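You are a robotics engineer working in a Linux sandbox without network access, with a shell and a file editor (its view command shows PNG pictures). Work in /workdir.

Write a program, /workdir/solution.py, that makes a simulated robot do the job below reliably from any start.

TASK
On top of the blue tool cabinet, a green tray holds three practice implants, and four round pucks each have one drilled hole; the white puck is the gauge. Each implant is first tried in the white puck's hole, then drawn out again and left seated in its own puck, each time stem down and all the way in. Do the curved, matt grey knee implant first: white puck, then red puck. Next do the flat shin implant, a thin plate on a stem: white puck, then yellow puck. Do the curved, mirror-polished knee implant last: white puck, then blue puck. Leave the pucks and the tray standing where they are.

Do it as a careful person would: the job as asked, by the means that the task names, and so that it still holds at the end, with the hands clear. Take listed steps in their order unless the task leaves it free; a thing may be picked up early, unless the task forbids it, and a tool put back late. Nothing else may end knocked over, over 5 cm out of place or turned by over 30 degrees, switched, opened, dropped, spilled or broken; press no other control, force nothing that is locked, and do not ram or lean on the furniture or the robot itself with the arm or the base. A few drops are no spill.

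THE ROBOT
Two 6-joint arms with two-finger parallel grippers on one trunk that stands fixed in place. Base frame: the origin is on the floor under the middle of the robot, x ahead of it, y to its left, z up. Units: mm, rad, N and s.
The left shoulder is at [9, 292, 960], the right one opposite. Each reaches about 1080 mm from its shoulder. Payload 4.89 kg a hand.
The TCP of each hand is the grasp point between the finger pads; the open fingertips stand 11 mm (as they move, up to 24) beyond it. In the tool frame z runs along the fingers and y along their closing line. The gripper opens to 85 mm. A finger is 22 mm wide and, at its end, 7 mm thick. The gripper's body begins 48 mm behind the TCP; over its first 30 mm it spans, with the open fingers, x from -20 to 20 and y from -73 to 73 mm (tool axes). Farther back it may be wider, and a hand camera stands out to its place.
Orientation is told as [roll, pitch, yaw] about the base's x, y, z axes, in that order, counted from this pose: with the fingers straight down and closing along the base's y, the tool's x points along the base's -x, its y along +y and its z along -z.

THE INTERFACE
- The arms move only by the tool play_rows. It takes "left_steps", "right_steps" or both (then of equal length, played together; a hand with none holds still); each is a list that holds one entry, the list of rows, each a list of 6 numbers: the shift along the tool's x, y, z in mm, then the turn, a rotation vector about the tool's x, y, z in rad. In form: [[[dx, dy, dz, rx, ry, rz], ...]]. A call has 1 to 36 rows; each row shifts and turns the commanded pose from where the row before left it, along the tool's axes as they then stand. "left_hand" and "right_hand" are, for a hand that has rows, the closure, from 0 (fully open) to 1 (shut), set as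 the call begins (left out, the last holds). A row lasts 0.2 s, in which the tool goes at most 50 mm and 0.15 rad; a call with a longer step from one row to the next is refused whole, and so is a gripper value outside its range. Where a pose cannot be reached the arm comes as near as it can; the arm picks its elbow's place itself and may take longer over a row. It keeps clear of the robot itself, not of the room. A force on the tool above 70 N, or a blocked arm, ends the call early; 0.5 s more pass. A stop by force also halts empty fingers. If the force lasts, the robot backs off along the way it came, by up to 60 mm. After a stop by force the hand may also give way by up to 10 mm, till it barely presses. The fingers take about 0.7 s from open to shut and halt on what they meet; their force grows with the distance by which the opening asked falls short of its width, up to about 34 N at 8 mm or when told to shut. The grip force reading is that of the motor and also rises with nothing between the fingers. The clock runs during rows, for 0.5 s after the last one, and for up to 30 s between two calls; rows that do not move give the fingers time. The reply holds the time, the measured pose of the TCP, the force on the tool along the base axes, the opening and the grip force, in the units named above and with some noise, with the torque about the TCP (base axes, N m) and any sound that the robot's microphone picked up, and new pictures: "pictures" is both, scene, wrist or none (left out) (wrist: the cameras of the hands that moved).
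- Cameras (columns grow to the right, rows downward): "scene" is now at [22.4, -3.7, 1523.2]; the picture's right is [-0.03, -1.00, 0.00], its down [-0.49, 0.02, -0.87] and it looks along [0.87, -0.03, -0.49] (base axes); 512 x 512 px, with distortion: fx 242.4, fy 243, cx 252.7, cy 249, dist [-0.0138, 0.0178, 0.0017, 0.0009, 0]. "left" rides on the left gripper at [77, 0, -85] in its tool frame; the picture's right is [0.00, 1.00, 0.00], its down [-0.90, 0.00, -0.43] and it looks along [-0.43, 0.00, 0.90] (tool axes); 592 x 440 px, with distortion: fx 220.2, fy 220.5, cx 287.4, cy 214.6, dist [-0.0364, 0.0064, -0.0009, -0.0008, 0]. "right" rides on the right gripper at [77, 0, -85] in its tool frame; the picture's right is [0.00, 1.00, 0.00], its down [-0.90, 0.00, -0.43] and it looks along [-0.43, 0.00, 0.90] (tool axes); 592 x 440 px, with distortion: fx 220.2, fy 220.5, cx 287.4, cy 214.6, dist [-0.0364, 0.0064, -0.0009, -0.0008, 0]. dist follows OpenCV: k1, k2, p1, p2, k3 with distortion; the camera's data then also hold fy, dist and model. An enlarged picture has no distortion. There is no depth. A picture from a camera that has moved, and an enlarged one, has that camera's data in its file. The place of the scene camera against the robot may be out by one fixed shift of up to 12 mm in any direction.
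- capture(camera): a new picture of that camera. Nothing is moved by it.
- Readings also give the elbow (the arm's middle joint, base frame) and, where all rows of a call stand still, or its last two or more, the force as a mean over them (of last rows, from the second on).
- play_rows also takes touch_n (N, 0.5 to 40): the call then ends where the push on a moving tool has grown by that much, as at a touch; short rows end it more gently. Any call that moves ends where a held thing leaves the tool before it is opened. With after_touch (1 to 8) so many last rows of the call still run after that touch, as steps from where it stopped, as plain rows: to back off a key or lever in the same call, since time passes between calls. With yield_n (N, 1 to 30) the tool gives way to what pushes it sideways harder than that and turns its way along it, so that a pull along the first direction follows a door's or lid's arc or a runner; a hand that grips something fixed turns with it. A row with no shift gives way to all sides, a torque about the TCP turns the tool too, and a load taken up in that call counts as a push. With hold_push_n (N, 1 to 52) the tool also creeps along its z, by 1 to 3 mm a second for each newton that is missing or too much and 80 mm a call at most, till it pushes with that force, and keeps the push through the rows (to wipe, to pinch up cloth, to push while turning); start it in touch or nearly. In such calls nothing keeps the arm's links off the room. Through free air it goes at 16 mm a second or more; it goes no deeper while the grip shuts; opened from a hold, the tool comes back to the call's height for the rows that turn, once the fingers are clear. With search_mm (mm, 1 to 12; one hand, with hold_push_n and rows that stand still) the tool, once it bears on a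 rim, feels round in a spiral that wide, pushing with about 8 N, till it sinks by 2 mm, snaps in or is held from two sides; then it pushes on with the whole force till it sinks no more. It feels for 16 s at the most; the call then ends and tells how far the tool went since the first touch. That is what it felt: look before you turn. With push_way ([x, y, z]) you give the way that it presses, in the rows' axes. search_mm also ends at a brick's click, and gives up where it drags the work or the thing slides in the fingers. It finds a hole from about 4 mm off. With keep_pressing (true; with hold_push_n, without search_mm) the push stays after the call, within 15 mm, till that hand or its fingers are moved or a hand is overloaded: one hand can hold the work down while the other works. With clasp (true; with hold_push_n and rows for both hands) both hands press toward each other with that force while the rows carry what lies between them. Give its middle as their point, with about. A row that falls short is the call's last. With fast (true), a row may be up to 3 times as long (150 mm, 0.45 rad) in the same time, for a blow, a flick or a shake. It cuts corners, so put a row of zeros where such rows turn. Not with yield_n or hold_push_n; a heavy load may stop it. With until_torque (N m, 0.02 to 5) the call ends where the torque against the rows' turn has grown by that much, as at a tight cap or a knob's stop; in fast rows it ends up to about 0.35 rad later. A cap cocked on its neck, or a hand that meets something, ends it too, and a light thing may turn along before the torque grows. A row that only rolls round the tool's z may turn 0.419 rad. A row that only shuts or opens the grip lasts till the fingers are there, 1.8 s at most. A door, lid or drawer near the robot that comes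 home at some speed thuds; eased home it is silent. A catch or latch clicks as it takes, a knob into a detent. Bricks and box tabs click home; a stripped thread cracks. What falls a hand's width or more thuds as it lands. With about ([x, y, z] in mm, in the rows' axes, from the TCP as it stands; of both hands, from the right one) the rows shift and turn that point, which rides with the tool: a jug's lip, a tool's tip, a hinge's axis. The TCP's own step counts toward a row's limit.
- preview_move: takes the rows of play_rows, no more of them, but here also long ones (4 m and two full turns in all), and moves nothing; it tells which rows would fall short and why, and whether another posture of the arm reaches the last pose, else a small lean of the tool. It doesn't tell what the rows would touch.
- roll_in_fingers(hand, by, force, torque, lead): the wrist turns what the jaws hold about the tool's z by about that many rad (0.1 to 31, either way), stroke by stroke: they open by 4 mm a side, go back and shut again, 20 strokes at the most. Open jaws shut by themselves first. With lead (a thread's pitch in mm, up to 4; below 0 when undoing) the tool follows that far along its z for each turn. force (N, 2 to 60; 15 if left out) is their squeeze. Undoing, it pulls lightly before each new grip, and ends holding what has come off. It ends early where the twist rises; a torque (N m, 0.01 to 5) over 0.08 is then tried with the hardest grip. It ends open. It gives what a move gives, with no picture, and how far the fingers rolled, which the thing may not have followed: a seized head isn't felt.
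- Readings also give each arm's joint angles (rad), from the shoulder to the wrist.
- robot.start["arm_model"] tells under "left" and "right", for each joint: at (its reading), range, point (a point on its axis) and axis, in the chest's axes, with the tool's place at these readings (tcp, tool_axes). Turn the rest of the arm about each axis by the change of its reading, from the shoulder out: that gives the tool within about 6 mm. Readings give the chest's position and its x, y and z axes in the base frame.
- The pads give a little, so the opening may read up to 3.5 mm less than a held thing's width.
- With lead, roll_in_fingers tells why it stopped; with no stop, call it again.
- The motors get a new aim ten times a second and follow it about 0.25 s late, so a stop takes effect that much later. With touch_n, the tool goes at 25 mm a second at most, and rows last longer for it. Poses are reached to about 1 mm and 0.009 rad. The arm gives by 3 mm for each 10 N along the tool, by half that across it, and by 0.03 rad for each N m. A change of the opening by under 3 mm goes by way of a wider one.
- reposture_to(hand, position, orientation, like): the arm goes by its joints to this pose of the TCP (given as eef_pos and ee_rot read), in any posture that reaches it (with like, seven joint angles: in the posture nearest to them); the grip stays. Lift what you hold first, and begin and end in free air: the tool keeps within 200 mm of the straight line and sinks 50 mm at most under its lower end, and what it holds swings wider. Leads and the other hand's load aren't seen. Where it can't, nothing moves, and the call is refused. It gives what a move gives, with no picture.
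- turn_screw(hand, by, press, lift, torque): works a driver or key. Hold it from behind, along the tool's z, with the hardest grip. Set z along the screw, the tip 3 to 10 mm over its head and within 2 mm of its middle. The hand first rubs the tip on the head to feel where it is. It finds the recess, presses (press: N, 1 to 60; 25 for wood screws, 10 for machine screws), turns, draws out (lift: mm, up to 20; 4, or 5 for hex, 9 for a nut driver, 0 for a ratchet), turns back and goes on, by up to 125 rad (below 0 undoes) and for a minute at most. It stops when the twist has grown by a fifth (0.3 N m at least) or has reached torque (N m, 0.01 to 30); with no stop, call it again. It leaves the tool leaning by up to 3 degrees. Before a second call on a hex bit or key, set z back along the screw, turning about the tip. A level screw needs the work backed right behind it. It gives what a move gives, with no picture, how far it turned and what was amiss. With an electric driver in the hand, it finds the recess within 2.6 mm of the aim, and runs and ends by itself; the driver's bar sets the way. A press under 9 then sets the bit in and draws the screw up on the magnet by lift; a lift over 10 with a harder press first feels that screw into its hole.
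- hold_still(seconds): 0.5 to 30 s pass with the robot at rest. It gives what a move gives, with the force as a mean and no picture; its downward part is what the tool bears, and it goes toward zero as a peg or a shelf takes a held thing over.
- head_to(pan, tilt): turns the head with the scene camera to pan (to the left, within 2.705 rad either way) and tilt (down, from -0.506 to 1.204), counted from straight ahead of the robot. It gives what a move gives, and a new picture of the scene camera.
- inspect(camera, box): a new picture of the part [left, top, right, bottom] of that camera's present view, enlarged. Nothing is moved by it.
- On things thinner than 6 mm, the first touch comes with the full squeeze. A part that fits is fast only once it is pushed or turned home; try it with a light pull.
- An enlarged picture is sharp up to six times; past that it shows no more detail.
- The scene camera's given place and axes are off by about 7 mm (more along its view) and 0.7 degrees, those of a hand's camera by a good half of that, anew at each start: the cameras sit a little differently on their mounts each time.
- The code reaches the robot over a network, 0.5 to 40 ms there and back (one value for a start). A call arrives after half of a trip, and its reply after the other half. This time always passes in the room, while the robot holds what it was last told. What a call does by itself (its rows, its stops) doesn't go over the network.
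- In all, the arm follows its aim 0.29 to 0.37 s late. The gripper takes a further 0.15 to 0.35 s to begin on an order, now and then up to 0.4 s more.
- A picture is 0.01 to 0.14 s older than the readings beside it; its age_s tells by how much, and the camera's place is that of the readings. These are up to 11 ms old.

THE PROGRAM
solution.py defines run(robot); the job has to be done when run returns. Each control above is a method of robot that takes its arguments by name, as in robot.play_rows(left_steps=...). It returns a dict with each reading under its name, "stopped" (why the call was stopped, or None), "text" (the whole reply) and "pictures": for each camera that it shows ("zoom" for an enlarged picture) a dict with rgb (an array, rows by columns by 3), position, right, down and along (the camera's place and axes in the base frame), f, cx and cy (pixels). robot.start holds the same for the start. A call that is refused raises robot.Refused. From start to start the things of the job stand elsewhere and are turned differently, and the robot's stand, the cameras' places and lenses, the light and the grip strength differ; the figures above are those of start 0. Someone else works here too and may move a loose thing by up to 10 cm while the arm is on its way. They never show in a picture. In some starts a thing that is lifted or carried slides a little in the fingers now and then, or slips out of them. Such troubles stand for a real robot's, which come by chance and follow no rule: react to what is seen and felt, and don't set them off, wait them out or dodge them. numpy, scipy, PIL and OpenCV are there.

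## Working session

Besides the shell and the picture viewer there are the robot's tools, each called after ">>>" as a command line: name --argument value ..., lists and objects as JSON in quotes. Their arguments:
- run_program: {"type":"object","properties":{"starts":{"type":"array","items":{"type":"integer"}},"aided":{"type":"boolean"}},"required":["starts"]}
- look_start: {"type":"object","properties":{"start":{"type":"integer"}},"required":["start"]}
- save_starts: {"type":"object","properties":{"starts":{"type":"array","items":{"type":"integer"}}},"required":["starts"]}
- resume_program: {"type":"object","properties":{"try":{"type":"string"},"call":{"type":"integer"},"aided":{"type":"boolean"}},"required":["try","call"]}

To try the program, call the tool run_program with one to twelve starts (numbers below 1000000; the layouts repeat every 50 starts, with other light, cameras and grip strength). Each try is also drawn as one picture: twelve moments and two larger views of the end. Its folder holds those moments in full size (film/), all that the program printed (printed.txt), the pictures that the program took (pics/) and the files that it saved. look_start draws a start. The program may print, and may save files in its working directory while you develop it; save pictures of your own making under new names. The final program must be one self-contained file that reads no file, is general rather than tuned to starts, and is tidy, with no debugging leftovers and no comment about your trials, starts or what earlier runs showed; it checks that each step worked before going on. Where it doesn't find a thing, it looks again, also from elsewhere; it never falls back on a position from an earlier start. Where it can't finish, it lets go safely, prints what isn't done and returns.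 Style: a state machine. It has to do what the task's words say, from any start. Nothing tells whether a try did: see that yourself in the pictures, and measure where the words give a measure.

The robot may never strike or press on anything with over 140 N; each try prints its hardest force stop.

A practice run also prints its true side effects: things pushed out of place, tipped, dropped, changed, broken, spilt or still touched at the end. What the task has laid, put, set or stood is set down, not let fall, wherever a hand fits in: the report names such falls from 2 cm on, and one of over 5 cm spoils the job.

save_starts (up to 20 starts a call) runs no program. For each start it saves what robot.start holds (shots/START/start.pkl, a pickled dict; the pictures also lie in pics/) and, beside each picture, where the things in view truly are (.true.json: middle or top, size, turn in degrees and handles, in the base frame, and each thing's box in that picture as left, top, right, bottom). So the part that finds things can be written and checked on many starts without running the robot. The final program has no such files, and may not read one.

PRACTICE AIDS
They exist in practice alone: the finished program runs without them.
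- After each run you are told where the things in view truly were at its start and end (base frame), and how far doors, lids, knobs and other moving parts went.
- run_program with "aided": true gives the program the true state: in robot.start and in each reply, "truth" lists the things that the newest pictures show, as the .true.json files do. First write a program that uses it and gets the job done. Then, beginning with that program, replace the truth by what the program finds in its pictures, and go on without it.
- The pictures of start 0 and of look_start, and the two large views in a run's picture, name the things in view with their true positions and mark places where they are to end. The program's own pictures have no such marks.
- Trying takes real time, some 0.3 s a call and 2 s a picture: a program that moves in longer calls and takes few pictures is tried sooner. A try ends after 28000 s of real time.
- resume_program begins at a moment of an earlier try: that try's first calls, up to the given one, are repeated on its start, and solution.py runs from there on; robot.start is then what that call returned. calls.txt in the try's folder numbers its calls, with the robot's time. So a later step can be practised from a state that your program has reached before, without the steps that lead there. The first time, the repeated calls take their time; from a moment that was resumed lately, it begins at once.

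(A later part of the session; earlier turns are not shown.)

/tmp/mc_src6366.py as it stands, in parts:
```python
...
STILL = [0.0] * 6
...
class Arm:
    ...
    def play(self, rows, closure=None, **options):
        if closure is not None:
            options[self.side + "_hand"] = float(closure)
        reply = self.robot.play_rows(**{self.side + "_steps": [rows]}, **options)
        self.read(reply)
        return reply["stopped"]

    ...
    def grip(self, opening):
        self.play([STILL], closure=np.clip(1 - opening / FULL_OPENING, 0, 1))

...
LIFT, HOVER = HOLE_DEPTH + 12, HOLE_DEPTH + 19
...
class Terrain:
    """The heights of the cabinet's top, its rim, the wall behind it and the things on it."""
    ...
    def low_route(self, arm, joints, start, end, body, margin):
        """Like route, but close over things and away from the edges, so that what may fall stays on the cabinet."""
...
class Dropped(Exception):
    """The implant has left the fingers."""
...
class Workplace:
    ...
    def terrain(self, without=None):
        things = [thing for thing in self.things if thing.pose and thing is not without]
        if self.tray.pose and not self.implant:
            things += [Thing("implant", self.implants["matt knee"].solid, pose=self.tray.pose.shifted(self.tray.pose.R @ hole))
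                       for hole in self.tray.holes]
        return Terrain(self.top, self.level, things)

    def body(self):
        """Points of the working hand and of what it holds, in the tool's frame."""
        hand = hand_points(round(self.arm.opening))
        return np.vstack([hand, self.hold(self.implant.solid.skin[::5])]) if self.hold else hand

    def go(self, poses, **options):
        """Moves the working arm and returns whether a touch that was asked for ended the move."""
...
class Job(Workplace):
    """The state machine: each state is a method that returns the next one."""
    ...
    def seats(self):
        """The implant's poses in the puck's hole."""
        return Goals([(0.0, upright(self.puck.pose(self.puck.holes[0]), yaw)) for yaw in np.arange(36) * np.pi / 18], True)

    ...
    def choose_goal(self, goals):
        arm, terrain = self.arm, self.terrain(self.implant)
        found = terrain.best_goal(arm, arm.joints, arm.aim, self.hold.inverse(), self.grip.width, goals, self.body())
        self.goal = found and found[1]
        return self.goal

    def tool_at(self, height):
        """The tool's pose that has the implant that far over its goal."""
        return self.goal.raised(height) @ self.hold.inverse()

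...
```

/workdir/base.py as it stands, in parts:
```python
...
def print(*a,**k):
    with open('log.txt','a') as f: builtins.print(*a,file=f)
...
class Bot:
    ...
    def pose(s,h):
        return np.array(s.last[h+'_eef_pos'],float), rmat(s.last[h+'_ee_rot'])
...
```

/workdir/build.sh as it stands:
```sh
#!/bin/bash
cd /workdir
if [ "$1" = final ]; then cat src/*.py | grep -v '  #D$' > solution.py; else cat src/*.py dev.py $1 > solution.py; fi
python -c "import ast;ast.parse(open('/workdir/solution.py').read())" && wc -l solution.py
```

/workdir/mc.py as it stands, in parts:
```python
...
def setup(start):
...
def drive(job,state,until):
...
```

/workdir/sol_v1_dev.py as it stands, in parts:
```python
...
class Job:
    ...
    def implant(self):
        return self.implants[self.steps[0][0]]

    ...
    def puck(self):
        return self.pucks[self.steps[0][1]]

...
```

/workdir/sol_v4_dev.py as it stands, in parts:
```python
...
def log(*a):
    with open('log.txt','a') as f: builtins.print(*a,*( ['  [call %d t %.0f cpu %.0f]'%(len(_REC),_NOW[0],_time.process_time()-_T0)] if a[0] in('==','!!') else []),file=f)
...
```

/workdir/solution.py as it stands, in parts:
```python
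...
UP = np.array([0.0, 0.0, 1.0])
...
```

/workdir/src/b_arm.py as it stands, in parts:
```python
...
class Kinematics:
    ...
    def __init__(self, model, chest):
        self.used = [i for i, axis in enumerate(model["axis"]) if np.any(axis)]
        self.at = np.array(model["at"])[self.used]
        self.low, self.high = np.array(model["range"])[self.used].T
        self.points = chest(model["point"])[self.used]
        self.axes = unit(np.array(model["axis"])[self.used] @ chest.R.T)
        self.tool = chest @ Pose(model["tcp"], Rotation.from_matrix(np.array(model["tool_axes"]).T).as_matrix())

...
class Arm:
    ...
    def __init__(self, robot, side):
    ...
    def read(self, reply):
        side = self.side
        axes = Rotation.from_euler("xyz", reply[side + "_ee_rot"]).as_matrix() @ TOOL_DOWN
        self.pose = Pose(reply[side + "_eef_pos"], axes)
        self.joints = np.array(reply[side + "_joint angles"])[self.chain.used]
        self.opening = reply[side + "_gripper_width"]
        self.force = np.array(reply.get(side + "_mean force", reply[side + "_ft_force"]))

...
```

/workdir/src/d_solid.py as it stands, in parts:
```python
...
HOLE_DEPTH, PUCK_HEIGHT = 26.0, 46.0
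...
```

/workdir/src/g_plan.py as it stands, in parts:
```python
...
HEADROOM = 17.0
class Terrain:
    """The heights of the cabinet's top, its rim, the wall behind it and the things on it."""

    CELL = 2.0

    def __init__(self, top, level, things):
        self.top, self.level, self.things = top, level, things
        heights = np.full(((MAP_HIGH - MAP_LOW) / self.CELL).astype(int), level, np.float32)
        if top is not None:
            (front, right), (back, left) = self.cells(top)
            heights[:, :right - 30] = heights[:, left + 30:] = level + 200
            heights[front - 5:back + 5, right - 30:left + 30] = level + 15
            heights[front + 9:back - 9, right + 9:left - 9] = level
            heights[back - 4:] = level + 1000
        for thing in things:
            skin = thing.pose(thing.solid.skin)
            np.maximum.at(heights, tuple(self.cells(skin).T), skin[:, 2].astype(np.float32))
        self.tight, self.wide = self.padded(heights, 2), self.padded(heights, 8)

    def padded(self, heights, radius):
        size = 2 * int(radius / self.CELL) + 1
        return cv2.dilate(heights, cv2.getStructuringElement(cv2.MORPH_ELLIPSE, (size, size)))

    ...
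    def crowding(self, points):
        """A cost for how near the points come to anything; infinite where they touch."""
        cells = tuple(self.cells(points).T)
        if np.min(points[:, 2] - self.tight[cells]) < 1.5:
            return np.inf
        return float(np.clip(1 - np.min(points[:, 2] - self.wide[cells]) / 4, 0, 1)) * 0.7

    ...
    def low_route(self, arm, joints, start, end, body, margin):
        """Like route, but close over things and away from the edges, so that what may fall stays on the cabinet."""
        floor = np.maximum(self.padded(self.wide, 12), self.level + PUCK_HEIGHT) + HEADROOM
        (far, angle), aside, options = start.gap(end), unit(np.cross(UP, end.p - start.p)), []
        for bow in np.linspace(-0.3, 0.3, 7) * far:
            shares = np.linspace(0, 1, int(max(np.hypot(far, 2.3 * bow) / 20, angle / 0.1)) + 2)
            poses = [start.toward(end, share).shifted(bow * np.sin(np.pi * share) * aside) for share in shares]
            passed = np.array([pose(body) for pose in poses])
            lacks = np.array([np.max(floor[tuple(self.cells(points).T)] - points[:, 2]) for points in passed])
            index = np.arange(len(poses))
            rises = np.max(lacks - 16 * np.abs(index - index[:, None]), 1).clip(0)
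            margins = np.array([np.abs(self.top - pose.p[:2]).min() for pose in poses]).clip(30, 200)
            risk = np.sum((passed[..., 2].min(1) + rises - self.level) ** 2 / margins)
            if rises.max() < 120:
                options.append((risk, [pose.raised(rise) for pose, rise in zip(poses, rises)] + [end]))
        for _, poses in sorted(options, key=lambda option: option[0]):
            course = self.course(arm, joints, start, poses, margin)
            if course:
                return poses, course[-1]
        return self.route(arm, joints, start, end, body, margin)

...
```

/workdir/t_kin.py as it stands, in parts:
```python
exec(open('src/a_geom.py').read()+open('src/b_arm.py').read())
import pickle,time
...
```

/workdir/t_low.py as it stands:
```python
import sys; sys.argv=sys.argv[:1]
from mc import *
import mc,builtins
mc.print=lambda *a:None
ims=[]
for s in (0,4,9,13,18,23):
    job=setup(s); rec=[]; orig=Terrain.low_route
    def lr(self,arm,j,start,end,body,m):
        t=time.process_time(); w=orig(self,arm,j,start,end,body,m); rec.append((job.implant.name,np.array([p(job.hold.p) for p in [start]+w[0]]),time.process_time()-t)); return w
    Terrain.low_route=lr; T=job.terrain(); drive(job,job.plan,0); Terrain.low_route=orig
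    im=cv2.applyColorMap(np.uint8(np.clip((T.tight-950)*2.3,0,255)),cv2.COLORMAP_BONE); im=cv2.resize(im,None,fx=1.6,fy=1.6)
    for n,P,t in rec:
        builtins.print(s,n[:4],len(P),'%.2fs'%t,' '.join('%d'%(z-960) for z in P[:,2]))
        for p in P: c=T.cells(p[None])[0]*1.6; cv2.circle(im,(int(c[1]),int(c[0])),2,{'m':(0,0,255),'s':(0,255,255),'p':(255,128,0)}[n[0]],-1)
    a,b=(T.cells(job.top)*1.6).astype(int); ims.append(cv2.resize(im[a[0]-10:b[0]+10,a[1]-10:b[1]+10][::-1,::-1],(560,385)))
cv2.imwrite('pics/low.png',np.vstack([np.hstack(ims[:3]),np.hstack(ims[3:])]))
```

View /workdir/pics/low.png

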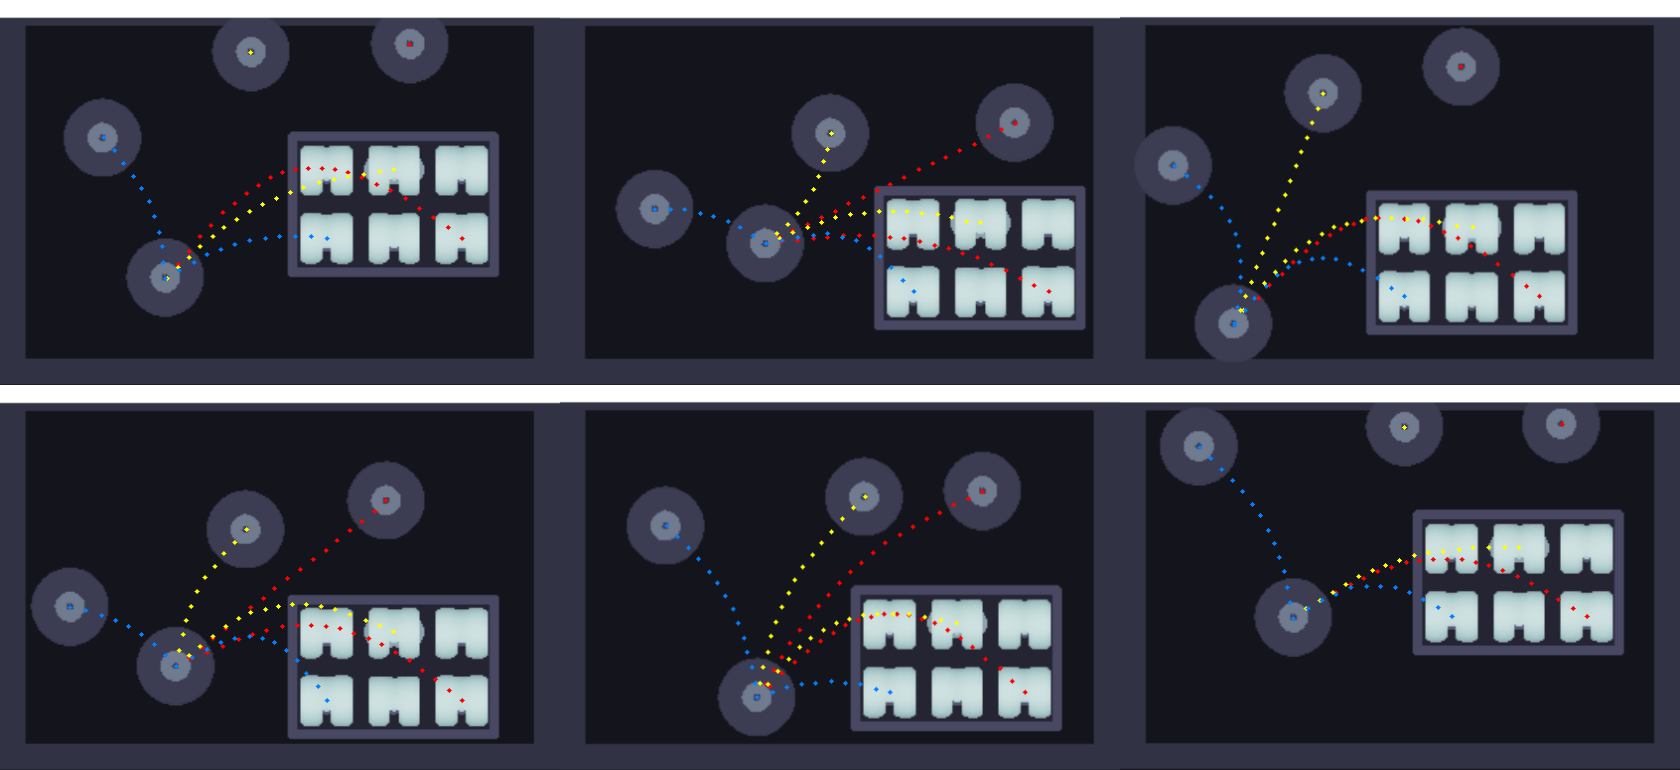

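```bash
cd /workdir && cat > sub.py <<'E'
B,G,H,F,E_,D,C='src/b_arm.py','src/g_plan.py','src/h_job.py','src/f_find.py','src/e_fit.py','src/d_solid.py','src/c_view.py'
def sub(f,a,b,n=1):
    s=open(f).read(); assert s.count(a)>=1,(f,a); assert n==0 or s.count(a)==n,(f,a,s.count(a)); open(f,'w').write(s.replace(a,b))
E
python - <<'E'
from sub import *
sub(G,'''        floor = np.maximum(self.padded(self.wide, 12), self.level + PUCK_HEIGHT) + HEADROOM
''','''        without_wall = self.wide * (self.wide < self.level + self.WALL / 2)
        floor = np.maximum(self.padded(without_wall, 12), self.level + PUCK_HEIGHT) + HEADROOM
''')
sub(G,"    CELL = 2.0\n\n    def __init__(self, top","    CELL, WALL = 2.0, 1000.0\n\n    def __init__(self, top")
sub(G,"level + 1000\n","level + self.WALL\n")
sub(G,"            if rises.max() < 120:\n","            if rises.max() < 120 and self.crowding(np.vstack(passed + rises[:, None, None] * UP)) < np.inf:\n")
E
timeout 500 python t_low.py | awk '{m=0; for(i=5;i<=NF;i++) if($i>m) m=$i; printf "%s%s:%s/%s ",$1,$2,$3,m}'; ./build.sh final; python -m pyflakes solution.py 2>&1 | head; grep -n '#D\|log(\|show(' solution.py | head
```

```text
0matt:26/76 0matt:25/87 0shin:20/65 0shin:18/65 0poli:14/65 0poli:13/65 4matt:22/77 4matt:21/65 4shin:18/65 4shin:12/65 4poli:14/65 4poli:11/65 9matt:27/77 9matt:25/65 9shin:21/65 9shin:19/65 9poli:17/65 9poli:15/65 13matt:23/76 13matt:20/65 13shin:19/65 13shin:13/65 13poli:15/65 13poli:11/65 18matt:24/77 18matt:23/65 18shin:18/65 18shin:18/65 18poli:12/65 18poli:16/65 23matt:24/77 23matt:4/102 23shin:19/65 23shin:4/114 23poli:14/65 23poli:16/65 1672 solution.py
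python3.13: No module named pyflakes
301:        return cv2.GaussianBlur(np.log(self.rgb.astype(np.float32) + 30), (0, 0), 0.8)
```

```bash
cd /workdir && cat > t_low2.py <<'E'
import sys; sys.argv=sys.argv[:1]
from mc import *
import mc,builtins
mc.print=lambda *a:None
for s in range(30):
    job=setup(s)
    if not job: continue
    orig=Terrain.low_route
    def lr(self,arm,j,start,end,body,m):
        w=orig(self,arm,j,start,end,body,m)
        if len(w[0])<6: builtins.print(s,job.implant.name,job.puck.name,job.puck.pose.p,'back',self.top[1][0],'end crowd',self.crowding(end(body)),end(body)[:,0].max().round(),'q',w[1].round(2))
        return w
    Terrain.low_route=lr; drive(job,job.plan,0); Terrain.low_route=orig
E
timeout 560 python t_low2.py
```

```text
23 matt knee red puck [ 885. -203.  960.] back 923.5 end crowd inf 913.0 q [0.11 0.66 0.98 2.08 1.62 0.1 ]
23 shin yellow puck [881.  -6. 960.] back 923.5 end crowd inf 916.0 q [0.35 0.75 1.03 2.52 1.69 0.13]
```

```bash
cd /workdir && python - <<'E'
from sub import *
sub(G,"            if rises.max() < 120 and self.crowding(np.vstack(passed + rises[:, None, None] * UP)) < np.inf:\n","            if rises.max() < 120 and passed[..., 0].max() < max(self.top[1, 0] - 15, passed[[0, -1], :, 0].max() + 3):\n")
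E
timeout 560 python t_low2.py; ./build.sh final; cp solution.py sol_v5_final.py
```

```text
1672 solution.py
```

>>> run_program --starts '[123,109]'

```text
start 123: the program ran to its end; ended at 331 s after 208 calls; force stops 0; side effects: none; picture: runs/020_start123/film.png
truly, at the start (base frame, mm): matt knee implant middle [645.0, -235.0, 1007.0], turned 90.0 degrees; white puck socket top [643.0, 134.0, 980.0], turned 75.0 degrees; red puck socket top [885.0, -203.0, 980.0], turned -43.0 degrees; flat shin implant middle [731.0, -150.0, 994.0], turned 90.0 degrees; yellow puck socket top [881.0, -6.0, 980.0], turned -97.0 degrees; polished knee implant middle [645.0, -65.0, 1007.0], turned 90.0 degrees; blue puck socket top [857.0, 253.0, 980.0], turned 13.0 degrees; socket tray middle [687.0, -150.0, 977.0], turned 90.0 degrees; carrier puck middle [643.0, 134.0, 983.0], turned 75.0 degrees
truly, at the end (base frame, mm): matt knee implant middle [887.0, -203.0, 1019.0], turned 109.0 degrees; white puck socket top [641.0, 134.0, 980.0], turned 75.0 degrees; red puck socket top [885.0, -203.0, 980.0], turned -43.0 degrees; flat shin implant middle [881.0, -8.0, 1006.0], turned 41.0 degrees; yellow puck socket top [880.0, -6.0, 980.0], turned -97.0 degrees; polished knee implant middle [857.0, 253.0, 1019.0], turned 80.0 degrees; blue puck socket top [857.0, 253.0, 980.0], turned 13.0 degrees; big spanner middle [480.0, -590.0, 885.0], turned -178.0 degrees
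truly, parts that move: top tool cabinet drawer slides from 0 (shut) to 375 (open) mm: 0 at the start, 0 to 0 on the way, 0 at the end; second tool cabinet drawer slides from 0 (shut) to 375 (open) mm: 0 at the start, 0 to 0 on the way, 0 at the end; third tool cabinet drawer slides from 0 (shut) to 375 (open) mm: 0 at the start, 0 to 0 on the way, 0 at the end; socket switch turns from -7 (shut) to 7 (open) degrees: -7 at the start, -7 to -7 on the way, -7 at the end
The matt knee is seated in the white puck.
The matt knee is seated in the red puck.
The shin is seated in the white puck.
The shin is seated in the yellow puck.
The polished knee is seated in the white puck.
The polished knee is seated in the blue puck.

start 109: the program ran to its end; ended at 306 s after 182 calls; force stops 0; side effects: none; picture: runs/020_start109/film.png
truly, at the start (base frame, mm): matt knee implant middle [528.0, -228.0, 1007.0], turned 90.0 degrees; white puck socket top [494.0, 157.0, 980.0], turned -168.0 degrees; red puck socket top [814.0, -130.0, 980.0], turned -81.0 degrees; flat shin implant middle [614.0, -143.0, 994.0], turned 90.0 degrees; yellow puck socket top [781.0, 44.0, 980.0], turned 105.0 degrees; polished knee implant middle [528.0, -58.0, 1007.0], turned 90.0 degrees; blue puck socket top [691.0, 233.0, 980.0], turned 117.0 degrees; carrier puck middle [494.0, 157.0, 983.0], turned -168.0 degrees; socket tray middle [570.0, -143.0, 977.0], turned 90.0 degrees
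truly, at the end (base frame, mm): matt knee implant middle [815.0, -130.0, 1019.0], turned 120.0 degrees; white puck socket top [494.0, 157.0, 980.0], turned -168.0 degrees; red puck socket top [813.0, -130.0, 980.0], turned -81.0 degrees; flat shin implant middle [781.0, 43.0, 1006.0], turned 32.0 degrees; yellow puck socket top [781.0, 44.0, 980.0], turned 105.0 degrees; polished knee implant middle [692.0, 233.0, 1019.0], turned 90.0 degrees; blue puck socket top [690.0, 233.0, 980.0], turned 117.0 degrees; big spanner middle [430.0, -640.0, 885.0], turned -178.0 degrees
truly, parts that move: top tool cabinet drawer slides from 0 (shut) to 375 (open) mm: 0 at the start, 0 to 0 on the way, 0 at the end; second tool cabinet drawer slides from 0 (shut) to 375 (open) mm: 0 at the start, 0 to 0 on the way, 0 at the end; third tool cabinet drawer slides from 0 (shut) to 375 (open) mm: 0 at the start, 0 to 0 on the way, 0 at the end; socket switch turns from -7 (shut) to 7 (open) degrees: -7 at the start, -7 to -7 on the way, -7 at the end; second socket switch turns from -7 (shut) to 7 (open) degrees: 7 at the start, 7 to 7 on the way, 7 at the end
The matt knee is seated in the white puck.
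The matt knee is seated in the red puck.
The shin is seated in the white puck.
The shin is seated in the yellow puck.
The polished knee is seated in the white puck.
The polished knee is seated in the blue puck.
```

```bash
cd /workdir; cat > e8.py <<'E'
# recovery test: lets each implant fall once on purpose, somewhere on its way (dev only)
_rng=np.random.default_rng(); _carry=Job.carry
def carry(self):
    done=self.__dict__.setdefault('_dropped',{}); name=self.implant.name
    want=done.setdefault(name,['white','own'][_rng.integers(2)] if name!='shin' or _rng.random()<0.4 else None)
    if want and (want=='white')==(self.steps[0][1]=='white') and self.choose_goal(self.seats()):
        done[name]=None; arm=self.arm
        way=self.terrain(self.implant).low_route(arm,arm.joints,arm.aim,self.tool_at(HOVER),self.body(),0.06)
        if way:
            k=int(_rng.integers(2,len(way[0]))); self.go(way[0][:k],step=30)
            log('   TEST DROP',name,k,len(way[0]),self.implant.pose.p.round(0)); self.arm.grip(85); self.arm.play([STILL]*8); self.hold=None
            raise Dropped('test drop')
    return _carry(self)
Job.carry=carry
E
./build.sh e8.py
```

```text
1749 solution.py
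```

>>> run_program --starts '[150,152,155,158,163,173,174,175,176,159]'

```text
start 150: the program ran to its end; ended at 1058 s after 423 calls; force stops 0; side effects: none; picture: runs/021_start150/film.png
truly, at the start (base frame, mm): matt knee implant middle [639.0, -185.0, 1007.0], turned 90.0 degrees; white puck socket top [589.0, 188.0, 980.0], turned -174.0 degrees; red puck socket top [881.0, -120.0, 980.0], turned 90.0 degrees; flat shin implant middle [725.0, -100.0, 994.0], turned 90.0 degrees; yellow puck socket top [871.0, 80.0, 980.0], turned 90.0 degrees; polished knee implant middle [639.0, -15.0, 1007.0], turned 90.0 degrees; blue puck socket top [764.0, 267.0, 980.0], turned -153.0 degrees; carrier puck middle [589.0, 188.0, 983.0], turned -174.0 degrees; carrier puck middle [764.0, 267.0, 983.0], turned -153.0 degrees; socket tray middle [681.0, -100.0, 977.0], turned 90.0 degrees; top tool cabinet drawer middle [610.0, 50.0, 863.0], slid to 0.0 (shut 0.0, open 375.0); carrier puck middle [871.0, 80.0, 983.0], turned 90.0 degrees; big spanner middle [480.0, -540.0, 885.0], turned -178.0 degrees; socket switch middle [936.0, -335.0, 1217.0], turned to -7.0 degrees (shut -7.0, open 7.0); second socket switch middle [936.0, -365.0, 1217.0], turned to 7.0 degrees (shut -7.0, open 7.0)
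truly, at the end (base frame, mm): matt knee implant middle [879.0, -120.0, 1019.0], turned -70.0 degrees; white puck socket top [580.0, 173.0, 980.0], turned -178.0 degrees; red puck socket top [881.0, -120.0, 980.0], turned 90.0 degrees; flat shin implant middle [870.0, 82.0, 1006.0], turned 169.0 degrees; yellow puck socket top [871.0, 80.0, 980.0], turned 90.0 degrees; polished knee implant middle [776.0, 295.0, 1019.0], turned 20.0 degrees; blue puck socket top [775.0, 295.0, 980.0], turned -151.0 degrees; big spanner middle [480.0, -540.0, 885.0], turned -178.0 degrees
truly, parts that move: top tool cabinet drawer slides from 0 (shut) to 375 (open) mm: 0 at the start, 0 to 0 on the way, 0 at the end; socket switch turns from -7 (shut) to 7 (open) degrees: -7 at the start, -7 to -7 on the way, -7 at the end; second socket switch turns from -7 (shut) to 7 (open) degrees: 7 at the start, 7 to 7 on the way, 7 at the end; second tool cabinet drawer slides from 0 (shut) to 375 (open) mm: 0 at the start, 0 to 0 on the way, 0 at the end; third tool cabinet drawer slides from 0 (shut) to 375 (open) mm: 0 at the start, 0 to 0 on the way, 0 at the end
carry: test drop
The matt knee is seated in the white puck.
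The matt knee is seated in the red puck.
carry: test drop
The shin is seated in the white puck.
The shin is seated in the yellow puck.
The polished knee is seated in the white puck.
carry: test drop
The polished knee is seated in the blue puck.

start 152: the program ran to its end; ended at 590 s after 285 calls; force stops 0; side effects: none; picture: runs/021_start152/film.png
truly, at the start (base frame, mm): matt knee implant middle [629.0, -185.0, 1007.0], turned 90.0 degrees; white puck socket top [628.0, 191.0, 980.0], turned -9.0 degrees; red puck socket top [838.0, -149.0, 980.0], turned -21.0 degrees; flat shin implant middle [715.0, -100.0, 994.0], turned 90.0 degrees; yellow puck socket top [834.0, 82.0, 980.0], turned -6.0 degrees; polished knee implant middle [629.0, -15.0, 1007.0], turned 90.0 degrees; blue puck socket top [790.0, 245.0, 980.0], turned 127.0 degrees; carrier puck middle [628.0, 191.0, 983.0], turned -9.0 degrees; socket tray middle [671.0, -100.0, 977.0], turned 90.0 degrees; carrier puck middle [790.0, 245.0, 983.0], turned 127.0 degrees; top tool cabinet drawer middle [610.0, 50.0, 863.0], slid to 0.0 (shut 0.0, open 375.0)
truly, at the end (base frame, mm): matt knee implant middle [838.0, -149.0, 1019.0], turned 100.0 degrees; white puck socket top [629.0, 191.0, 980.0], turned -9.0 degrees; red puck socket top [838.0, -149.0, 980.0], turned -21.0 degrees; flat shin implant middle [835.0, 83.0, 1006.0], turned 141.0 degrees; yellow puck socket top [834.0, 82.0, 980.0], turned -6.0 degrees; polished knee implant middle [812.0, 282.0, 1019.0], turned 90.0 degrees; blue puck socket top [812.0, 283.0, 980.0], turned 113.0 degrees; big spanner middle [480.0, -540.0, 885.0], turned -178.0 degrees
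truly, parts that move: top tool cabinet drawer slides from 0 (shut) to 375 (open) mm: 0 at the start, 0 to 0 on the way, 0 at the end; second tool cabinet drawer slides from 0 (shut) to 375 (open) mm: 0 at the start, 0 to 0 on the way, 0 at the end; third tool cabinet drawer slides from 0 (shut) to 375 (open) mm: 0 at the start, 0 to 0 on the way, 0 at the end
The matt knee is seated in the white puck.
carry: test drop
carry: the matt knee has slid in the fingers
The matt knee is seated in the red puck.
carry: test drop
The shin is seated in the white puck.
The shin is seated in the yellow puck.
carry: test drop
The polished knee is seated in the white puck.
The polished knee is seated in the blue puck.

start 155: the program ran to its end; ended at 869 s after 370 calls; force stops 0; side effects: none; picture: runs/021_start155/film.png
truly, at the start (base frame, mm): matt knee implant middle [628.0, -191.0, 1007.0], turned 90.0 degrees; white puck socket top [587.0, 186.0, 980.0], turned 1.0 degrees; red puck socket top [890.0, -61.0, 980.0], turned -145.0 degrees; flat shin implant middle [714.0, -106.0, 994.0], turned 90.0 degrees; yellow puck socket top [860.0, 74.0, 980.0], turned 90.0 degrees; polished knee implant middle [628.0, -21.0, 1007.0], turned 90.0 degrees; blue puck socket top [840.0, 205.0, 980.0], turned -165.0 degrees; carrier puck middle [587.0, 186.0, 983.0], turned 1.0 degrees; socket tray middle [670.0, -106.0, 977.0], turned 90.0 degrees; carrier puck middle [840.0, 205.0, 983.0], turned -165.0 degrees
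truly, at the end (base frame, mm): matt knee implant middle [889.0, -61.0, 1019.0], turned -70.0 degrees; white puck socket top [586.0, 188.0, 980.0], turned 0.0 degrees; red puck socket top [890.0, -61.0, 980.0], turned -145.0 degrees; flat shin implant middle [862.0, 74.0, 1006.0], turned 41.0 degrees; yellow puck socket top [860.0, 75.0, 980.0], turned 90.0 degrees; polished knee implant middle [845.0, 210.0, 1019.0], turned 20.0 degrees; blue puck socket top [845.0, 210.0, 980.0], turned -165.0 degrees
truly, parts that move: top tool cabinet drawer slides from 0 (shut) to 375 (open) mm: 0 at the start, 0 to 0 on the way, 0 at the end; second tool cabinet drawer slides from 0 (shut) to 375 (open) mm: 0 at the start, 0 to 0 on the way, 0 at the end; third tool cabinet drawer slides from 0 (shut) to 375 (open) mm: 0 at the start, 0 to 0 on the way, 0 at the end; socket switch turns from -7 (shut) to 7 (open) degrees: -7 at the start, -7 to -7 on the way, -7 at the end; second socket switch turns from -7 (shut) to 7 (open) degrees: 7 at the start, 7 to 7 on the way, 7 at the end
carry: test drop
The matt knee is seated in the white puck.
carry: the matt knee has left the fingers
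carry: the matt knee has slid in the fingers
The matt knee is seated in the red puck.
The shin is seated in the white puck.
The shin is seated in the yellow puck.
approach: the polished knee is not where it was
The polished knee is seated in the white puck.
carry: test drop
lay_down: the polished knee has left the fingers
The polished knee is seated in the blue puck.

start 158: the program ran to its end; ended at 721 s after 304 calls; force stops 0; side effects: none; picture: runs/021_start158/film.png
truly, at the start (base frame, mm): matt knee implant middle [635.0, -235.0, 1007.0], turned 90.0 degrees; white puck socket top [611.0, 154.0, 980.0], turned -141.0 degrees; red puck socket top [877.0, -170.0, 980.0], turned 90.0 degrees; flat shin implant middle [721.0, -150.0, 994.0], turned 90.0 degrees; yellow puck socket top [870.0, 19.0, 980.0], turned -86.0 degrees; polished knee implant middle [635.0, -65.0, 1007.0], turned 90.0 degrees; blue puck socket top [747.0, 241.0, 980.0], turned -97.0 degrees; carrier puck middle [611.0, 154.0, 983.0], turned -141.0 degrees; socket tray middle [677.0, -150.0, 977.0], turned 90.0 degrees; carrier puck middle [747.0, 241.0, 983.0], turned -97.0 degrees; top tool cabinet drawer middle [610.0, 0.0, 863.0], slid to 0.0 (shut 0.0, open 375.0)
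truly, at the end (base frame, mm): matt knee implant middle [904.0, -300.0, 998.0], turned -86.0 degrees; white puck socket top [612.0, 153.0, 980.0], turned -141.0 degrees; red puck socket top [867.0, -153.0, 980.0], turned 99.0 degrees; flat shin implant middle [721.0, -150.0, 994.0], turned 90.0 degrees; yellow puck socket top [870.0, 19.0, 980.0], turned -86.0 degrees; polished knee implant middle [635.0, -65.0, 1007.0], turned 90.0 degrees; blue puck socket top [747.0, 241.0, 980.0], turned -97.0 degrees; big spanner middle [480.0, -590.0, 885.0], turned -178.0 degrees
truly, parts that move: top tool cabinet drawer slides from 0 (shut) to 375 (open) mm: 0 at the start, 0 to 0 on the way, 0 at the end; second tool cabinet drawer slides from 0 (shut) to 375 (open) mm: 0 at the start, 0 to 0 on the way, 0 at the end; third tool cabinet drawer slides from 0 (shut) to 375 (open) mm: 0 at the start, 0 to 0 on the way, 0 at the end; second socket switch turns from -7 (shut) to 7 (open) degrees: 7 at the start, 7 to 7 on the way, 7 at the end
The matt knee is seated in the white puck.
carry: test drop
carry: the matt knee has slid in the fingers
insert: the matt knee has left the fingers
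nudge: no grip took the matt knee where it lay
nudge: no grip took the matt knee where it lay
nudge: no grip took the matt knee where it lay
nudge: no grip took the matt knee where it lay
nudge: no grip took the matt knee where it lay
nudge: no grip took the matt knee where it lay
nudge: no grip took the matt knee where it lay
nudge: no grip took the matt knee where it lay
nudge: no grip took the matt knee where it lay
Not done: the matt knee into the red puck.
Not done: the shin into the white puck.
Not done: the shin into the yellow puck.
Not done: the polished knee into the white puck.
Not done: the polished knee into the blue puck.

start 163: the program ran to its end; ended at 1208 s after 423 calls; force stops 0; side effects: none; picture: runs/021_start163/film.png
truly, at the start (base frame, mm): matt knee implant middle [548.0, -235.0, 1007.0], turned 90.0 degrees; white puck socket top [591.0, 125.0, 980.0], turned -107.0 degrees; red puck socket top [798.0, -140.0, 980.0], turned 121.0 degrees; flat shin implant middle [634.0, -150.0, 994.0], turned 90.0 degrees; yellow puck socket top [762.0, 37.0, 980.0], turned -44.0 degrees; polished knee implant middle [548.0, -65.0, 1007.0], turned 90.0 degrees; blue puck socket top [665.0, 258.0, 980.0], turned -72.0 degrees; carrier puck middle [591.0, 125.0, 983.0], turned -107.0 degrees; carrier puck middle [665.0, 258.0, 983.0], turned -72.0 degrees; socket tray middle [590.0, -150.0, 977.0], turned 90.0 degrees; carrier puck middle [762.0, 37.0, 983.0], turned -44.0 degrees; top tool cabinet drawer middle [610.0, 0.0, 863.0], slid to 0.0 (shut 0.0, open 375.0)
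truly, at the end (base frame, mm): matt knee implant middle [811.0, -127.0, 1019.0], turned -170.0 degrees; white puck socket top [591.0, 124.0, 980.0], turned -107.0 degrees; red puck socket top [812.0, -129.0, 980.0], turned 111.0 degrees; flat shin implant middle [806.0, 186.0, 986.0], turned 91.0 degrees; yellow puck socket top [762.0, 37.0, 980.0], turned -44.0 degrees; polished knee implant middle [542.0, -64.0, 1007.0], turned 89.0 degrees; blue puck socket top [665.0, 258.0, 980.0], turned -72.0 degrees; big spanner middle [480.0, -590.0, 885.0], turned -178.0 degrees
truly, parts that move: top tool cabinet drawer slides from 0 (shut) to 375 (open) mm: 0 at the start, 0 to 0 on the way, 0 at the end; second tool cabinet drawer slides from 0 (shut) to 375 (open) mm: 0 at the start, 0 to 0 on the way, 0 at the end; third tool cabinet drawer slides from 0 (shut) to 375 (open) mm: 0 at the start, 0 to 0 on the way, 0 at the end; second socket switch turns from -7 (shut) to 7 (open) degrees: 7 at the start, 7 to 7 on the way, 7 at the end
The matt knee is seated in the white puck.
carry: test drop
align: the matt knee has slid in the fingers
The matt knee is seated in the red puck.
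carry: test drop
approach: the shin is not where it was
lay_down: the shin has left the fingers
lay_down: the shin has left the fingers
Not done: the shin into the white puck.
Not done: the shin into the yellow puck.
Not done: the polished knee into the white puck.
Not done: the polished knee into the blue puck.

start 173: the program ran to its end; ended at 707 s after 322 calls; force stops 0; side effects: puck red was pushed out of place; picture: runs/021_start173/film.png
truly, at the start (base frame, mm): matt knee implant middle [645.0, -235.0, 1007.0], turned 90.0 degrees; white puck socket top [643.0, 134.0, 980.0], turned 75.0 degrees; red puck socket top [885.0, -203.0, 980.0], turned -43.0 degrees; flat shin implant middle [731.0, -150.0, 994.0], turned 90.0 degrees; yellow puck socket top [881.0, -6.0, 980.0], turned -97.0 degrees; polished knee implant middle [645.0, -65.0, 1007.0], turned 90.0 degrees; blue puck socket top [857.0, 253.0, 980.0], turned 13.0 degrees; socket tray middle [687.0, -150.0, 977.0], turned 90.0 degrees; carrier puck middle [643.0, 134.0, 983.0], turned 75.0 degrees; top tool cabinet drawer middle [610.0, 0.0, 863.0], slid to 0.0 (shut 0.0, open 375.0)
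truly, at the end (base frame, mm): matt knee implant middle [820.0, -206.0, 1019.0], turned 89.0 degrees; white puck socket top [642.0, 134.0, 980.0], turned 75.0 degrees; red puck socket top [819.0, -206.0, 980.0], turned -40.0 degrees; flat shin implant middle [885.0, -11.0, 1006.0], turned -29.0 degrees; yellow puck socket top [885.0, -9.0, 980.0], turned -95.0 degrees; polished knee implant middle [857.0, 254.0, 1019.0], turned -140.0 degrees; blue puck socket top [857.0, 254.0, 980.0], turned 13.0 degrees; big spanner middle [480.0, -590.0, 885.0], turned -178.0 degrees
truly, parts that move: top tool cabinet drawer slides from 0 (shut) to 375 (open) mm: 0 at the start, 0 to 0 on the way, 0 at the end; second tool cabinet drawer slides from 0 (shut) to 375 (open) mm: 0 at the start, 0 to 0 on the way, 0 at the end; third tool cabinet drawer slides from 0 (shut) to 375 (open) mm: 0 at the start, 0 to 0 on the way, 0 at the end; socket switch turns from -7 (shut) to 7 (open) degrees: -7 at the start, -7 to -7 on the way, -7 at the end; second socket switch turns from -7 (shut) to 7 (open) degrees: 7 at the start, 7 to 7 on the way, 7 at the end
The matt knee is seated in the white puck.
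carry: test drop
The matt knee is seated in the red puck.
carry: test drop
The shin is seated in the white puck.
The shin is seated in the yellow puck.
The polished knee is seated in the white puck.
carry: test drop
The polished knee is seated in the blue puck.

start 174: the program ran to its end; ended at 638 s after 296 calls; force stops 0; side effects: none; picture: runs/021_start174/film.png
truly, at the start (base frame, mm): matt knee implant middle [550.0, -185.0, 1007.0], turned 90.0 degrees; white puck socket top [540.0, 207.0, 980.0], turned 110.0 degrees; red puck socket top [849.0, -126.0, 980.0], turned -120.0 degrees; flat shin implant middle [636.0, -100.0, 994.0], turned 90.0 degrees; yellow puck socket top [764.0, 105.0, 980.0], turned -174.0 degrees; polished knee implant middle [550.0, -15.0, 1007.0], turned 90.0 degrees; blue puck socket top [673.0, 305.0, 980.0], turned -83.0 degrees; carrier puck middle [540.0, 207.0, 983.0], turned 110.0 degrees; socket tray middle [592.0, -100.0, 977.0], turned 90.0 degrees
truly, at the end (base frame, mm): matt knee implant middle [849.0, -125.0, 1019.0], turned -40.0 degrees; white puck socket top [539.0, 207.0, 980.0], turned 110.0 degrees; red puck socket top [849.0, -126.0, 980.0], turned -120.0 degrees; flat shin implant middle [785.0, 113.0, 1006.0], turned 75.0 degrees; yellow puck socket top [784.0, 114.0, 980.0], turned -170.0 degrees; polished knee implant middle [673.0, 306.0, 1019.0], turned 90.0 degrees; blue puck socket top [673.0, 305.0, 980.0], turned -83.0 degrees; big spanner middle [480.0, -540.0, 885.0], turned -178.0 degrees
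truly, parts that move: top tool cabinet drawer slides from 0 (shut) to 375 (open) mm: 0 at the start, 0 to 0 on the way, 0 at the end; second tool cabinet drawer slides from 0 (shut) to 375 (open) mm: 0 at the start, 0 to 0 on the way, 0 at the end; third tool cabinet drawer slides from 0 (shut) to 375 (open) mm: 0 at the start, 0 to 0 on the way, 0 at the end
The matt knee is seated in the white puck.
carry: test drop
The matt knee is seated in the red puck.
The shin is seated in the white puck.
carry: test drop
The shin is seated in the yellow puck.
approach: the polished knee is not where it was
carry: test drop
The polished knee is seated in the white puck.
The polished knee is seated in the blue puck.

start 175: the program ran to its end; ended at 660 s after 303 calls; force stops 0; side effects: puck white was pushed out of place; picture: runs/021_start175/film.png
truly, at the start (base frame, mm): matt knee implant middle [578.0, -318.0, 1007.0], turned 90.0 degrees; white puck socket top [608.0, 80.0, 980.0], turned -39.0 degrees; red puck socket top [839.0, -198.0, 980.0], turned -2.0 degrees; flat shin implant middle [664.0, -233.0, 994.0], turned 90.0 degrees; yellow puck socket top [810.0, -53.0, 980.0], turned 90.0 degrees; polished knee implant middle [578.0, -148.0, 1007.0], turned 90.0 degrees; blue puck socket top [767.0, 117.0, 980.0], turned 39.0 degrees; socket tray middle [620.0, -233.0, 977.0], turned 90.0 degrees; carrier puck middle [608.0, 80.0, 983.0], turned -39.0 degrees
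truly, at the end (base frame, mm): matt knee implant middle [839.0, -199.0, 1019.0], turned 160.0 degrees; white puck socket top [581.0, 128.0, 980.0], turned -50.0 degrees; red puck socket top [839.0, -198.0, 980.0], turned -2.0 degrees; flat shin implant middle [811.0, -55.0, 1006.0], turned 41.0 degrees; yellow puck socket top [810.0, -53.0, 980.0], turned 90.0 degrees; polished knee implant middle [775.0, 118.0, 1019.0], turned 40.0 degrees; blue puck socket top [775.0, 118.0, 980.0], turned 40.0 degrees
truly, parts that move: top tool cabinet drawer slides from 0 (shut) to 375 (open) mm: 0 at the start, 0 to 0 on the way, 0 at the end; second tool cabinet drawer slides from 0 (shut) to 375 (open) mm: 0 at the start, 0 to 0 on the way, 0 at the end; third tool cabinet drawer slides from 0 (shut) to 375 (open) mm: 0 at the start, 0 to 0 on the way, 0 at the end; socket switch turns from -7 (shut) to 7 (open) degrees: -7 at the start, -7 to -7 on the way, -7 at the end; second socket switch turns from -7 (shut) to 7 (open) degrees: 7 at the start, 7 to 7 on the way, 7 at the end
lift: the matt knee has left the fingers
The matt knee is seated in the white puck.
carry: test drop
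The matt knee is seated in the red puck.
The shin is seated in the white puck.
The shin is seated in the yellow puck.
The polished knee is seated in the white puck.
carry: test drop
The polished knee is seated in the blue puck.

start 176: the program ran to its end; ended at 625 s after 190 calls; force stops 0; side effects: none; picture: runs/021_start176/film.png
truly, at the start (base frame, mm): matt knee implant middle [628.0, -235.0, 1007.0], turned 90.0 degrees; white puck socket top [549.0, 136.0, 980.0], turned 72.0 degrees; red puck socket top [853.0, -206.0, 980.0], turned -118.0 degrees; flat shin implant middle [714.0, -150.0, 994.0], turned 90.0 degrees; yellow puck socket top [855.0, 21.0, 980.0], turned -59.0 degrees; polished knee implant middle [628.0, -65.0, 1007.0], turned 90.0 degrees; blue puck socket top [742.0, 213.0, 980.0], turned 97.0 degrees; carrier puck middle [549.0, 136.0, 983.0], turned 72.0 degrees; socket tray middle [670.0, -150.0, 977.0], turned 90.0 degrees; carrier puck middle [742.0, 213.0, 983.0], turned 97.0 degrees; top tool cabinet drawer middle [610.0, 0.0, 863.0], slid to 0.0 (shut 0.0, open 375.0)
truly, at the end (base frame, mm): matt knee implant middle [914.0, -138.0, 985.0], turned 81.0 degrees; white puck socket top [549.0, 136.0, 980.0], turned 72.0 degrees; red puck socket top [853.0, -206.0, 980.0], turned -118.0 degrees; flat shin implant middle [714.0, -150.0, 994.0], turned 90.0 degrees; yellow puck socket top [855.0, 21.0, 980.0], turned -59.0 degrees; polished knee implant middle [628.0, -65.0, 1007.0], turned 90.0 degrees; blue puck socket top [742.0, 213.0, 980.0], turned 97.0 degrees; big spanner middle [480.0, -590.0, 885.0], turned -178.0 degrees
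truly, parts that move: top tool cabinet drawer slides from 0 (shut) to 375 (open) mm: 0 at the start, 0 to 0 on the way, 0 at the end; second tool cabinet drawer slides from 0 (shut) to 375 (open) mm: 0 at the start, 0 to 0 on the way, 0 at the end; third tool cabinet drawer slides from 0 (shut) to 375 (open) mm: 0 at the start, 0 to 0 on the way, 0 at the end
carry: test drop
nudge: no grip took the matt knee where it lay
nudge: no grip took the matt knee where it lay
nudge: no grip took the matt knee where it lay
nudge: no grip took the matt knee where it lay
nudge: no grip took the matt knee where it lay
nudge: no grip took the matt knee where it lay
nudge: no grip took the matt knee where it lay
nudge: no grip took the matt knee where it lay
nudge: no grip took the matt knee where it lay
nudge: no grip took the matt knee where it lay
nudge: no grip took the matt knee where it lay
nudge: no grip took the matt knee where it lay
Not done: the matt knee into the white puck.
Not done: the matt knee into the red puck.
Not done: the shin into the white puck.
Not done: the shin into the yellow puck.
Not done: the polished knee into the white puck.
Not done: the polished knee into the blue puck.

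start 159: the program ran to its end; ended at 686 s after 288 calls; force stops 0; side effects: polished on the floor; picture: runs/021_start159/film.png
truly, at the start (base frame, mm): matt knee implant middle [528.0, -228.0, 1007.0], turned 90.0 degrees; white puck socket top [494.0, 157.0, 980.0], turned -168.0 degrees; red puck socket top [814.0, -130.0, 980.0], turned -81.0 degrees; flat shin implant middle [614.0, -143.0, 994.0], turned 90.0 degrees; yellow puck socket top [781.0, 44.0, 980.0], turned 105.0 degrees; polished knee implant middle [528.0, -58.0, 1007.0], turned 90.0 degrees; blue puck socket top [691.0, 233.0, 980.0], turned 117.0 degrees; socket tray middle [570.0, -143.0, 977.0], turned 90.0 degrees; carrier puck middle [494.0, 157.0, 983.0], turned -168.0 degrees; carrier puck middle [691.0, 233.0, 983.0], turned 117.0 degrees; top tool cabinet drawer middle [560.0, -50.0, 863.0], slid to 0.0 (shut 0.0, open 375.0); carrier puck middle [814.0, -130.0, 983.0], turned -81.0 degrees; carrier puck middle [781.0, 44.0, 983.0], turned 105.0 degrees
truly, at the end (base frame, mm): matt knee implant middle [815.0, -129.0, 1019.0], turned 120.0 degrees; white puck socket top [501.0, 161.0, 980.0], turned -163.0 degrees; red puck socket top [814.0, -130.0, 980.0], turned -81.0 degrees; flat shin implant middle [782.0, 43.0, 1006.0], turned 31.0 degrees; yellow puck socket top [781.0, 44.0, 980.0], turned 105.0 degrees; polished knee implant middle [219.0, 182.0, 37.0], turned -52.0 degrees; blue puck socket top [691.0, 233.0, 980.0], turned 117.0 degrees; big spanner middle [430.0, -640.0, 885.0], turned -178.0 degrees
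truly, parts that move: top tool cabinet drawer slides from 0 (shut) to 375 (open) mm: 0 at the start, 0 to 0 on the way, -0 at the end; second tool cabinet drawer slides from 0 (shut) to 375 (open) mm: 0 at the start, 0 to 0 on the way, 0 at the end; third tool cabinet drawer slides from 0 (shut) to 375 (open) mm: 0 at the start, 0 to 0 on the way, 0 at the end; socket switch turns from -7 (shut) to 7 (open) degrees: -7 at the start, -7 to -7 on the way, -7 at the end; second socket switch turns from -7 (shut) to 7 (open) degrees: 7 at the start, 7 to 7 on the way, 7 at the end
carry: test drop
The matt knee is seated in the white puck.
The matt knee is seated in the red puck.
The shin is seated in the white puck.
The shin is seated in the yellow puck.
The polished knee is seated in the white puck.
lift: the polished knee has left the fingers
search: the polished knee is not to be found
search: the polished knee is not to be found
Not done: the polished knee into the blue puck.
```

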